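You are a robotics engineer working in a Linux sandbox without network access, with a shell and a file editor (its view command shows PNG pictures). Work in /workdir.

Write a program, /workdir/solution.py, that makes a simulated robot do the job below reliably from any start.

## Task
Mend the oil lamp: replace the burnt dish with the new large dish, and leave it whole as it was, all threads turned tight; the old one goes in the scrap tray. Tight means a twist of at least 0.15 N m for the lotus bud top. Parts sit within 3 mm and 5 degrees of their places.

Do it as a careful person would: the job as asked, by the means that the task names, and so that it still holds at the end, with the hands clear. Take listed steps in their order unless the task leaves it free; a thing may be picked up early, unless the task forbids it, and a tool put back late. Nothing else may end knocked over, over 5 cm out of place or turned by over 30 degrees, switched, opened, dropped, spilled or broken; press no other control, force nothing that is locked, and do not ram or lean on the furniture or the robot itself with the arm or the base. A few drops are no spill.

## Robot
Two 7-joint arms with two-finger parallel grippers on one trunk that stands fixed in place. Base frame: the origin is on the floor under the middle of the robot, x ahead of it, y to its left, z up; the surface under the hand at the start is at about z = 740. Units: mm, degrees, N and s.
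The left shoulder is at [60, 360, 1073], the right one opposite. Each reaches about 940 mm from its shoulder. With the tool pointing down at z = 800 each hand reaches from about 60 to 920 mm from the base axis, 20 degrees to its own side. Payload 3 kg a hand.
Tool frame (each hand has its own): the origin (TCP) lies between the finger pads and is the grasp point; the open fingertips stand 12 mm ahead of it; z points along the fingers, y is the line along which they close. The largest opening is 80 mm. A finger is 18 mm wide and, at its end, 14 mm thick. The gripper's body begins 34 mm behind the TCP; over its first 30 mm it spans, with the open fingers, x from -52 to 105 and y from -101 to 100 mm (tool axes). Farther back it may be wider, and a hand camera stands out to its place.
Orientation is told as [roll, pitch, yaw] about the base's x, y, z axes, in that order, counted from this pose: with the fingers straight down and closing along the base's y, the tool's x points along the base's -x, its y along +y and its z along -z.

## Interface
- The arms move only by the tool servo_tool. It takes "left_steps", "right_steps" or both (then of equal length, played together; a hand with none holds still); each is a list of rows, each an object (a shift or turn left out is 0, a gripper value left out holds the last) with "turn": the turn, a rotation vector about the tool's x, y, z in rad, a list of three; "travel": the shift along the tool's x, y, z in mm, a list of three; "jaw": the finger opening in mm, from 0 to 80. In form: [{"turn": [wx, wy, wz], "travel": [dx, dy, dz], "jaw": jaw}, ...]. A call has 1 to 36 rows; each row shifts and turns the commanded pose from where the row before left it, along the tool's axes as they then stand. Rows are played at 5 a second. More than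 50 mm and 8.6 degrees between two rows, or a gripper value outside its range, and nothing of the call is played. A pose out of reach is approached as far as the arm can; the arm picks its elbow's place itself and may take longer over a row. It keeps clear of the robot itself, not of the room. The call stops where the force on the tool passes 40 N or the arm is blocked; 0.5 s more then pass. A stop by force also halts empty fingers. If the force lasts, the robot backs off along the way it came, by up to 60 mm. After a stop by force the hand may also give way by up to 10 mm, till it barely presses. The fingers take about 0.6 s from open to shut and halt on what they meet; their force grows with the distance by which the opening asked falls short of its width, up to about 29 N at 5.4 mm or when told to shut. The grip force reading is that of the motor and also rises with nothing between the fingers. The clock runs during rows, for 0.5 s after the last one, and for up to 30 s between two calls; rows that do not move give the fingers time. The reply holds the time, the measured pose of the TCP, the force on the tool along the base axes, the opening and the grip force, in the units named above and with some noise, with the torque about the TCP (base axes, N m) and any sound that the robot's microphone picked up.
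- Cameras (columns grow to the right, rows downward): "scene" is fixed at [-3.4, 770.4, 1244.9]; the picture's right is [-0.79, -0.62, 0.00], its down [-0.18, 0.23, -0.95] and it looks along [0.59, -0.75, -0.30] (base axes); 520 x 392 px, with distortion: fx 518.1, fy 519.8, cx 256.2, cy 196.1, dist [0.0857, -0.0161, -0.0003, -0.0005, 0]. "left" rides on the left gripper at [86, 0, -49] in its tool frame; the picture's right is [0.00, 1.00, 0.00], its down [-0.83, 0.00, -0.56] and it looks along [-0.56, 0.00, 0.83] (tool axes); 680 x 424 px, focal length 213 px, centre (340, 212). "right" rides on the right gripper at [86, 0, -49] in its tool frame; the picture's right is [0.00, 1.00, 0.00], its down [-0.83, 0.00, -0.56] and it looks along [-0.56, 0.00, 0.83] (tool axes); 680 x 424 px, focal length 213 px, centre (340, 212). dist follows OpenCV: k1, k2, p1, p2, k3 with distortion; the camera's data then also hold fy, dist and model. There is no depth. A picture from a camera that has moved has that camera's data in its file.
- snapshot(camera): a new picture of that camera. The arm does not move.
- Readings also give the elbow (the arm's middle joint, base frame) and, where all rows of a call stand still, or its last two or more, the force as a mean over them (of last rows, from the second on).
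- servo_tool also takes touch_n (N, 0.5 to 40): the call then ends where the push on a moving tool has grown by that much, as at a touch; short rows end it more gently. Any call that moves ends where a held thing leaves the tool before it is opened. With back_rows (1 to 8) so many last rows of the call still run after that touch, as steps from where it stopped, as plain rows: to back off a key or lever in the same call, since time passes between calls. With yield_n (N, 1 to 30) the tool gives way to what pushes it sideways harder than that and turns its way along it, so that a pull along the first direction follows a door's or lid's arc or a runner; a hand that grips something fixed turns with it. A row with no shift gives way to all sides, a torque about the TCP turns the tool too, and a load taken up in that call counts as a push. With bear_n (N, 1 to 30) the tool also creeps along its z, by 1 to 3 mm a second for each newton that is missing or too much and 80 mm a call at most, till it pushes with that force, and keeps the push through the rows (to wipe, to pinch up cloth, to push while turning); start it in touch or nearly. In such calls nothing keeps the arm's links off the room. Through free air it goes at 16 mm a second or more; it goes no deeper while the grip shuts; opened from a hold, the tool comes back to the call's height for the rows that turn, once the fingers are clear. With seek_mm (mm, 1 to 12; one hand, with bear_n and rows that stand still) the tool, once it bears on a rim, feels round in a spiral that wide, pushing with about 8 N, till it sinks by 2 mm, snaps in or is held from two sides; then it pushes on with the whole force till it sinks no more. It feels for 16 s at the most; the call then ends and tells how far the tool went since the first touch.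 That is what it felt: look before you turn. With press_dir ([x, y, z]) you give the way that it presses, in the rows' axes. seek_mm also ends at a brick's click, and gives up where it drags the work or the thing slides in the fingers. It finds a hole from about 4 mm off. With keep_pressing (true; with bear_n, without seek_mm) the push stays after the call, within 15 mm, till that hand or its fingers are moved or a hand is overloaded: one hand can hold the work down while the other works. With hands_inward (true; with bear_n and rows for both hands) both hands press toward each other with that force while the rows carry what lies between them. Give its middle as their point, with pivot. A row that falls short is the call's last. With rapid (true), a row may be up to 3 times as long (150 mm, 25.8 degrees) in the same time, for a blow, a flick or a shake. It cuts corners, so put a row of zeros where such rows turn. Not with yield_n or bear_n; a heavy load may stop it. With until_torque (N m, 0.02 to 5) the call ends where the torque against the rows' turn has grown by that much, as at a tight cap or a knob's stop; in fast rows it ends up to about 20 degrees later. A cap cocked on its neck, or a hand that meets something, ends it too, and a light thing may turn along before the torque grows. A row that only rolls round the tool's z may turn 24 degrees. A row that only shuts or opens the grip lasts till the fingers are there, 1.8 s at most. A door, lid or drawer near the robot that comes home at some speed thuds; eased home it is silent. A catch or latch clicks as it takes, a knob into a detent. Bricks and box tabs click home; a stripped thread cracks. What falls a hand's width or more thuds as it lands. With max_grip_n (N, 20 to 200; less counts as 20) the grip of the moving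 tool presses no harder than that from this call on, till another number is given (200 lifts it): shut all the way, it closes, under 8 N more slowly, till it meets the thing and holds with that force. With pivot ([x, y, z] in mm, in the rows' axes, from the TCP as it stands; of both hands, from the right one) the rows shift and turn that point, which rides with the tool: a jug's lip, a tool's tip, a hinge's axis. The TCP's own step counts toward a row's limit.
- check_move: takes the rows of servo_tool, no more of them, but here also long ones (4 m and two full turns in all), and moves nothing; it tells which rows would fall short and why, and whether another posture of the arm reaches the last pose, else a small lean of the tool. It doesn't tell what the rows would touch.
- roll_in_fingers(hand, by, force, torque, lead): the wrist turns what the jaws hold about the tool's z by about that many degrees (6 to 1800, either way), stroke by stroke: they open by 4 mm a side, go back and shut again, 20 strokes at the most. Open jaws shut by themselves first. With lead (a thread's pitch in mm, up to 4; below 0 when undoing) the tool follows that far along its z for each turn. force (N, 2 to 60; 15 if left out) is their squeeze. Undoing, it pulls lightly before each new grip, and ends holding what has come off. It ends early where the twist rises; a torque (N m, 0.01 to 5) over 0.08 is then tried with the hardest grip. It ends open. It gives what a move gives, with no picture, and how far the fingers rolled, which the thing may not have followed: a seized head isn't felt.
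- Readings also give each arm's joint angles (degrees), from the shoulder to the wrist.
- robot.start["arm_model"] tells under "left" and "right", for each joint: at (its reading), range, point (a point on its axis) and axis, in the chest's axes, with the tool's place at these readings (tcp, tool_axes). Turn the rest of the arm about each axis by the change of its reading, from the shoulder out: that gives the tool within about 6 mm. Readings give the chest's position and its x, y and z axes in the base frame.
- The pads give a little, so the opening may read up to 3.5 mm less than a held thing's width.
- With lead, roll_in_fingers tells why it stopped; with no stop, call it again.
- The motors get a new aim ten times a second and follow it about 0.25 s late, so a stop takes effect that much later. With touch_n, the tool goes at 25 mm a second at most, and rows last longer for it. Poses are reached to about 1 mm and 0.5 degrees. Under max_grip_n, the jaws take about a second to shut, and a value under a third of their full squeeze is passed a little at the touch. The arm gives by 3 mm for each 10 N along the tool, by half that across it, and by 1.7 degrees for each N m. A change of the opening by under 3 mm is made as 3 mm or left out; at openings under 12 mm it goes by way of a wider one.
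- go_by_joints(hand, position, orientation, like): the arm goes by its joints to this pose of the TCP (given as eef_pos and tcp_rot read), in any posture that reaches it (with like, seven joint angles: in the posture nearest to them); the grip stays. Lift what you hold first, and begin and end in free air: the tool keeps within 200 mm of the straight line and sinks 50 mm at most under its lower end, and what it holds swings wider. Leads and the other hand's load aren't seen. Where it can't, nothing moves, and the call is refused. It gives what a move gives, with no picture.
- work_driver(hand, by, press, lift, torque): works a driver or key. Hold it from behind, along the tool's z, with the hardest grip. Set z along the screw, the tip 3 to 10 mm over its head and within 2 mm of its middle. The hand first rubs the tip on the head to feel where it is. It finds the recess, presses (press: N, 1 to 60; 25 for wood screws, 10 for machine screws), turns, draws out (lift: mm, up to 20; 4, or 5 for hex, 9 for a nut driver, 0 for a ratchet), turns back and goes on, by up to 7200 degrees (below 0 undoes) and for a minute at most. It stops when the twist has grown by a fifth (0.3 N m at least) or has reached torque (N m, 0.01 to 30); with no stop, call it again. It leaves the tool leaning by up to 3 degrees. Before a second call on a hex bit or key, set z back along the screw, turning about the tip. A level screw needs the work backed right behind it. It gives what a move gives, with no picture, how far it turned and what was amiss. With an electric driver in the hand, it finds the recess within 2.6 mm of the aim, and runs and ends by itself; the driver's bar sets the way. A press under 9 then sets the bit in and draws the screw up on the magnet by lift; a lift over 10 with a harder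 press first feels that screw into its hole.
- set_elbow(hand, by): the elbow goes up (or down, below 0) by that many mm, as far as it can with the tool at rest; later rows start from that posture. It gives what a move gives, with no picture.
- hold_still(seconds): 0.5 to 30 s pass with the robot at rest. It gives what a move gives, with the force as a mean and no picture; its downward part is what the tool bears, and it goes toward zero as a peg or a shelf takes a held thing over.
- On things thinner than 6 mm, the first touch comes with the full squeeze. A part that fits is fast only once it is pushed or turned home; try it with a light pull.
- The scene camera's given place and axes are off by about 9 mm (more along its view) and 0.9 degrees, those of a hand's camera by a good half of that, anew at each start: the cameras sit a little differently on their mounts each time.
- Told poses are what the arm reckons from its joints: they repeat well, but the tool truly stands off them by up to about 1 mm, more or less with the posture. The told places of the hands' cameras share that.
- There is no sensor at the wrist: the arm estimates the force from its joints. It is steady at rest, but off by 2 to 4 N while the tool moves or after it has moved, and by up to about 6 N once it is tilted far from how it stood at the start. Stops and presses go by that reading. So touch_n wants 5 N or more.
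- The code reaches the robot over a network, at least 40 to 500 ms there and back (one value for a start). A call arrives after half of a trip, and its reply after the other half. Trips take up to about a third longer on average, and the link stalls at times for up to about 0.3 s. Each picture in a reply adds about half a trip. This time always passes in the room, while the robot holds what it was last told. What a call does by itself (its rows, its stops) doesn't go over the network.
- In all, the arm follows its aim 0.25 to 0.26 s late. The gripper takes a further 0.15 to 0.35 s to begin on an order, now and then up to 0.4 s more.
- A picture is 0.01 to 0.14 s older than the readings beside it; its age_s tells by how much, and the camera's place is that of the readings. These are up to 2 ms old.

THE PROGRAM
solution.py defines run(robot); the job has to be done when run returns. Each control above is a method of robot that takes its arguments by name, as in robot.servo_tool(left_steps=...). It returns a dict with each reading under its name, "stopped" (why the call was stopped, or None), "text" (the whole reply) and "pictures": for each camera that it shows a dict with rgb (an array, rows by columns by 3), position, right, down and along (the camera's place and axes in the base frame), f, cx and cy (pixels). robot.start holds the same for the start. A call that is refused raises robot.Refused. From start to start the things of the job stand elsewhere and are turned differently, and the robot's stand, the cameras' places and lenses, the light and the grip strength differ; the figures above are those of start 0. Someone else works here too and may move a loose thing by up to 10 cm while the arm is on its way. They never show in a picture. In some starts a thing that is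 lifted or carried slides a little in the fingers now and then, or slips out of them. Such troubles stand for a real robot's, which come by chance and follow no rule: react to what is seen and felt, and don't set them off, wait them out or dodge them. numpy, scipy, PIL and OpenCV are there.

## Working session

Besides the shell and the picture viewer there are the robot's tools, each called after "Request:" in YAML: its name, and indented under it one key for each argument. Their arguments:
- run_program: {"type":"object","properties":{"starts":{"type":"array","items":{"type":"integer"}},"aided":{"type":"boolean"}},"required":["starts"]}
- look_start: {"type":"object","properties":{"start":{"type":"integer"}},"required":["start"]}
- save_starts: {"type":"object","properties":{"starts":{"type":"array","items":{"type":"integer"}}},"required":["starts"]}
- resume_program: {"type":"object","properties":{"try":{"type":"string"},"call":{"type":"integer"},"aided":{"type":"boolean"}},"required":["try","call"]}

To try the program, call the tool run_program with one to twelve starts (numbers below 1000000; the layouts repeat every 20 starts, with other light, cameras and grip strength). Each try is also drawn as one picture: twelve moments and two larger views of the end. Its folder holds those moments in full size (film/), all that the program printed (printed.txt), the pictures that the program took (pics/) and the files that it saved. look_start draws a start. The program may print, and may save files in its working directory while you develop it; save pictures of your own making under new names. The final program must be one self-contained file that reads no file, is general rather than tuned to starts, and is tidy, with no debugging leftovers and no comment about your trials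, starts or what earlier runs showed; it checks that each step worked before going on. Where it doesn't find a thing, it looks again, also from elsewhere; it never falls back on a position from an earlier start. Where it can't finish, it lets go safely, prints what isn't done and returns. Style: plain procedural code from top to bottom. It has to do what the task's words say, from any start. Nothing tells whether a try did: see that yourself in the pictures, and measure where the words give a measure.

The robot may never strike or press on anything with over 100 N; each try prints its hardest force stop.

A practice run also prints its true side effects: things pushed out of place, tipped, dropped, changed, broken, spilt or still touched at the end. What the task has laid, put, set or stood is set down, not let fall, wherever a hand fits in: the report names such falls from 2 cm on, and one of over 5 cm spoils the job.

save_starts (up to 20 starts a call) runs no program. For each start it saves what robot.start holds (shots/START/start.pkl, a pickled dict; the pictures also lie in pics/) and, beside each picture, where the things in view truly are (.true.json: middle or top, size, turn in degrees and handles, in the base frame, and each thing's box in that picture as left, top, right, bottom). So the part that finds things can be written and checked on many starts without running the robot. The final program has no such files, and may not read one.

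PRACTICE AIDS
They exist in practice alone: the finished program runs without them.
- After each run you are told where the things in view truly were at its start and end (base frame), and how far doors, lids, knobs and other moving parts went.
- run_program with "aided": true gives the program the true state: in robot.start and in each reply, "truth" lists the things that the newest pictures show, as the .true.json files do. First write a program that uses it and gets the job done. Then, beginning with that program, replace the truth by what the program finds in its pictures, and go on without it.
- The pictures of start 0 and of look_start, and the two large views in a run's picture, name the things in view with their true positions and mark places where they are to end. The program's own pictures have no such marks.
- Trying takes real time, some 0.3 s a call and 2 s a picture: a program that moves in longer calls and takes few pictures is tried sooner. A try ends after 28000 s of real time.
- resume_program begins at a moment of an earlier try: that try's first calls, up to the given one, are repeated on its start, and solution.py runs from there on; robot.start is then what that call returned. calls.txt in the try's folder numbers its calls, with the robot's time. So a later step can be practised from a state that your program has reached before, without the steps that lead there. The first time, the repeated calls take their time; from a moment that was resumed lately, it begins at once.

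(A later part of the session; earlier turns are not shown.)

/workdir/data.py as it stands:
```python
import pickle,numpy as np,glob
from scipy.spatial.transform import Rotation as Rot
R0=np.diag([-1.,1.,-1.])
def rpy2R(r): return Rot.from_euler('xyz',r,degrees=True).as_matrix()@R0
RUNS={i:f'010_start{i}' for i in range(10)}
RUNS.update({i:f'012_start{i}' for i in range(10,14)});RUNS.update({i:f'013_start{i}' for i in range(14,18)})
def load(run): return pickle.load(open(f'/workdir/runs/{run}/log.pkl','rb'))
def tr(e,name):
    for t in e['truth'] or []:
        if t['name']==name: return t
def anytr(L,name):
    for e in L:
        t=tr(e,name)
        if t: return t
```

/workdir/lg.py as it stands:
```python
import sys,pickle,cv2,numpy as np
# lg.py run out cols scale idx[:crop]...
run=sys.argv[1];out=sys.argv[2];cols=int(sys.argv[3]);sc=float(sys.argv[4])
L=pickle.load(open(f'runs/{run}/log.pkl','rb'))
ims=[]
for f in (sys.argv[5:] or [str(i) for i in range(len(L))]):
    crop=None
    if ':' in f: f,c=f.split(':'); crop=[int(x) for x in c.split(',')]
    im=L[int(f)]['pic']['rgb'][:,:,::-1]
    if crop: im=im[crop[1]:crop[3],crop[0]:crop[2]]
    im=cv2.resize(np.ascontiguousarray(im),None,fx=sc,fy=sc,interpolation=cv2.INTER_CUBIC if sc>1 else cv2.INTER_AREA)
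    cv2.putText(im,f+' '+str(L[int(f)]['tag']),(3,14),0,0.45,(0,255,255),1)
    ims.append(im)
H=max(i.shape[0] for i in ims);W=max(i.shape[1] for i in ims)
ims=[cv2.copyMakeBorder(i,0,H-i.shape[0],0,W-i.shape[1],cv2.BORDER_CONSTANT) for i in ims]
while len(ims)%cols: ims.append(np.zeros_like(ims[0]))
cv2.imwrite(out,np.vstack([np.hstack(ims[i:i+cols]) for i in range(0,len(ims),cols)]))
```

```bash
cd /workdir && python lg.py 010_start0 view/a.png 3 0.8 && cat runs/013_start14/calls.txt | head -20 && python -c "
from data import *
L=load(RUNS[0])
for e in L[:9]: print(e['cam'],e['tag'],e['S']['clock'],e['S']['left_eef_pos'],e['S']['left_tcp_rot'])
print(L[5]['truth'])
"
```

```text
1 3.0 s servo_tool
2 4.6 s servo_tool
3 4.8 s snapshot
4 7.3 s servo_tool
5 7.5 s snapshot
6 10.0 s servo_tool
7 10.3 s snapshot
8 12.9 s servo_tool
9 13.2 s snapshot
10 15.5 s servo_tool
11 15.7 s snapshot
12 17.4 s servo_tool
13 17.6 s snapshot
14 20.3 s servo_tool
15 20.6 s snapshot
16 23.4 s servo_tool
17 23.7 s snapshot
18 25.2 s servo_tool
19 25.4 s snapshot
20 26.7 s servo_tool
left start 0.0 [488.9, 440.2, 1124.8] [0.0, 0.0, 0.1]
right start 0.0 [488.9, 440.2, 1124.8] [0.0, 0.0, 0.1]
scene start 0.0 [488.9, 440.2, 1124.8] [0.0, 0.0, 0.1]
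left survey 4.3 [519.8, 330.1, 1129.5] [0.1, 0.0, 0.1]
left survey 6.9 [520.1, 300.0, 1129.9] [0.0, 20.0, 44.9]
left survey 9.5 [519.6, 300.1, 1129.6] [-0.1, 40.0, 89.9]
left survey 12.5 [519.7, -40.5, 1129.9] [-0.2, 40.0, 89.8]
left survey 14.9 [520.0, 99.8, 1130.5] [0.1, 40.1, 135.2]
left survey 17.6 [520.6, 100.2, 1080.4] [0.3, 0.0, 89.8]
[{'name': 'oil lamp foot', 'centre': [542.0, 201.0, 830.0], 'size': [112.0, 112.0, 180.0], 'yaw': 108.0, 'tilt': 0, 'foot_top_z': [740.0, 920.0]}, {'name': 'lamp stem', 'centre': [542.0, 201.0, 793.0], 'size': [32.0, 32.0, 31.0], 'yaw': 108.0, 'tilt': 0, 'foot_top_z': [778.0, 809.0]}, {'name': 'large dish', 'centre': [642.0, -61.0, 754.0], 'size': [118.0, 112.0, 28.0], 'yaw': 103.0, 'tilt': 0, 'foot_top_z': [740.0, 768.0]}, {'name': 'lamp spool', 'centre': [542.0, 201.0, 850.0], 'size': [24.0, 24.0, 26.0], 'yaw': 108.0, 'tilt': 0, 'foot_top_z': [837.0, 863.0]}, {'name': 'small dish', 'centre': [545.0, 202.0, 877.0], 'size': [80.0, 76.0, 28.0], 'yaw': 108.0, 'tilt': 0, 'foot_top_z': [863.0, 891.0]}, {'name': 'red enamel bead', 'centre': [542.0, 201.0, 900.0], 'size': [29.0, 29.0, 18.0], 'yaw': 108.0, 'tilt': 0, 'foot_top_z': [891.0, 909.0]}, {'name': 'lotus bud top', 'centre': [542.0, 201.0, 929.0], 'size': [28.0, 28.0, 40.0], 'yaw': 108.0, 'tilt': 0, 'foot_top_z': [909.0, 949.0]}, {'name': 'burnt dish', 'centre': [547.0, 203.0, 823.0], 'size': [118.0, 112.0, 28.0], 'yaw': 108.0, 'tilt': 0, 'foot_top_z': [809.0, 837.0]}, {'name': 'scrap', 'top': [495.0, -29.0, 744.0], 'size': [164.0, 154.0], 'yaw': -5.0}, {'name': 'red gift box right inner wall', 'centre': [453.0, 509.0, 741.0], 'handles': [[453.0, 488.0, 741.0]], 'moves': 'turns', 'axis': [-1.0, 0.0, 0.0], 'pivot': [453.0, 537.0, 741.0], 'now': 0.0, 'shut_open': [90.0, 0.0]}]
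```

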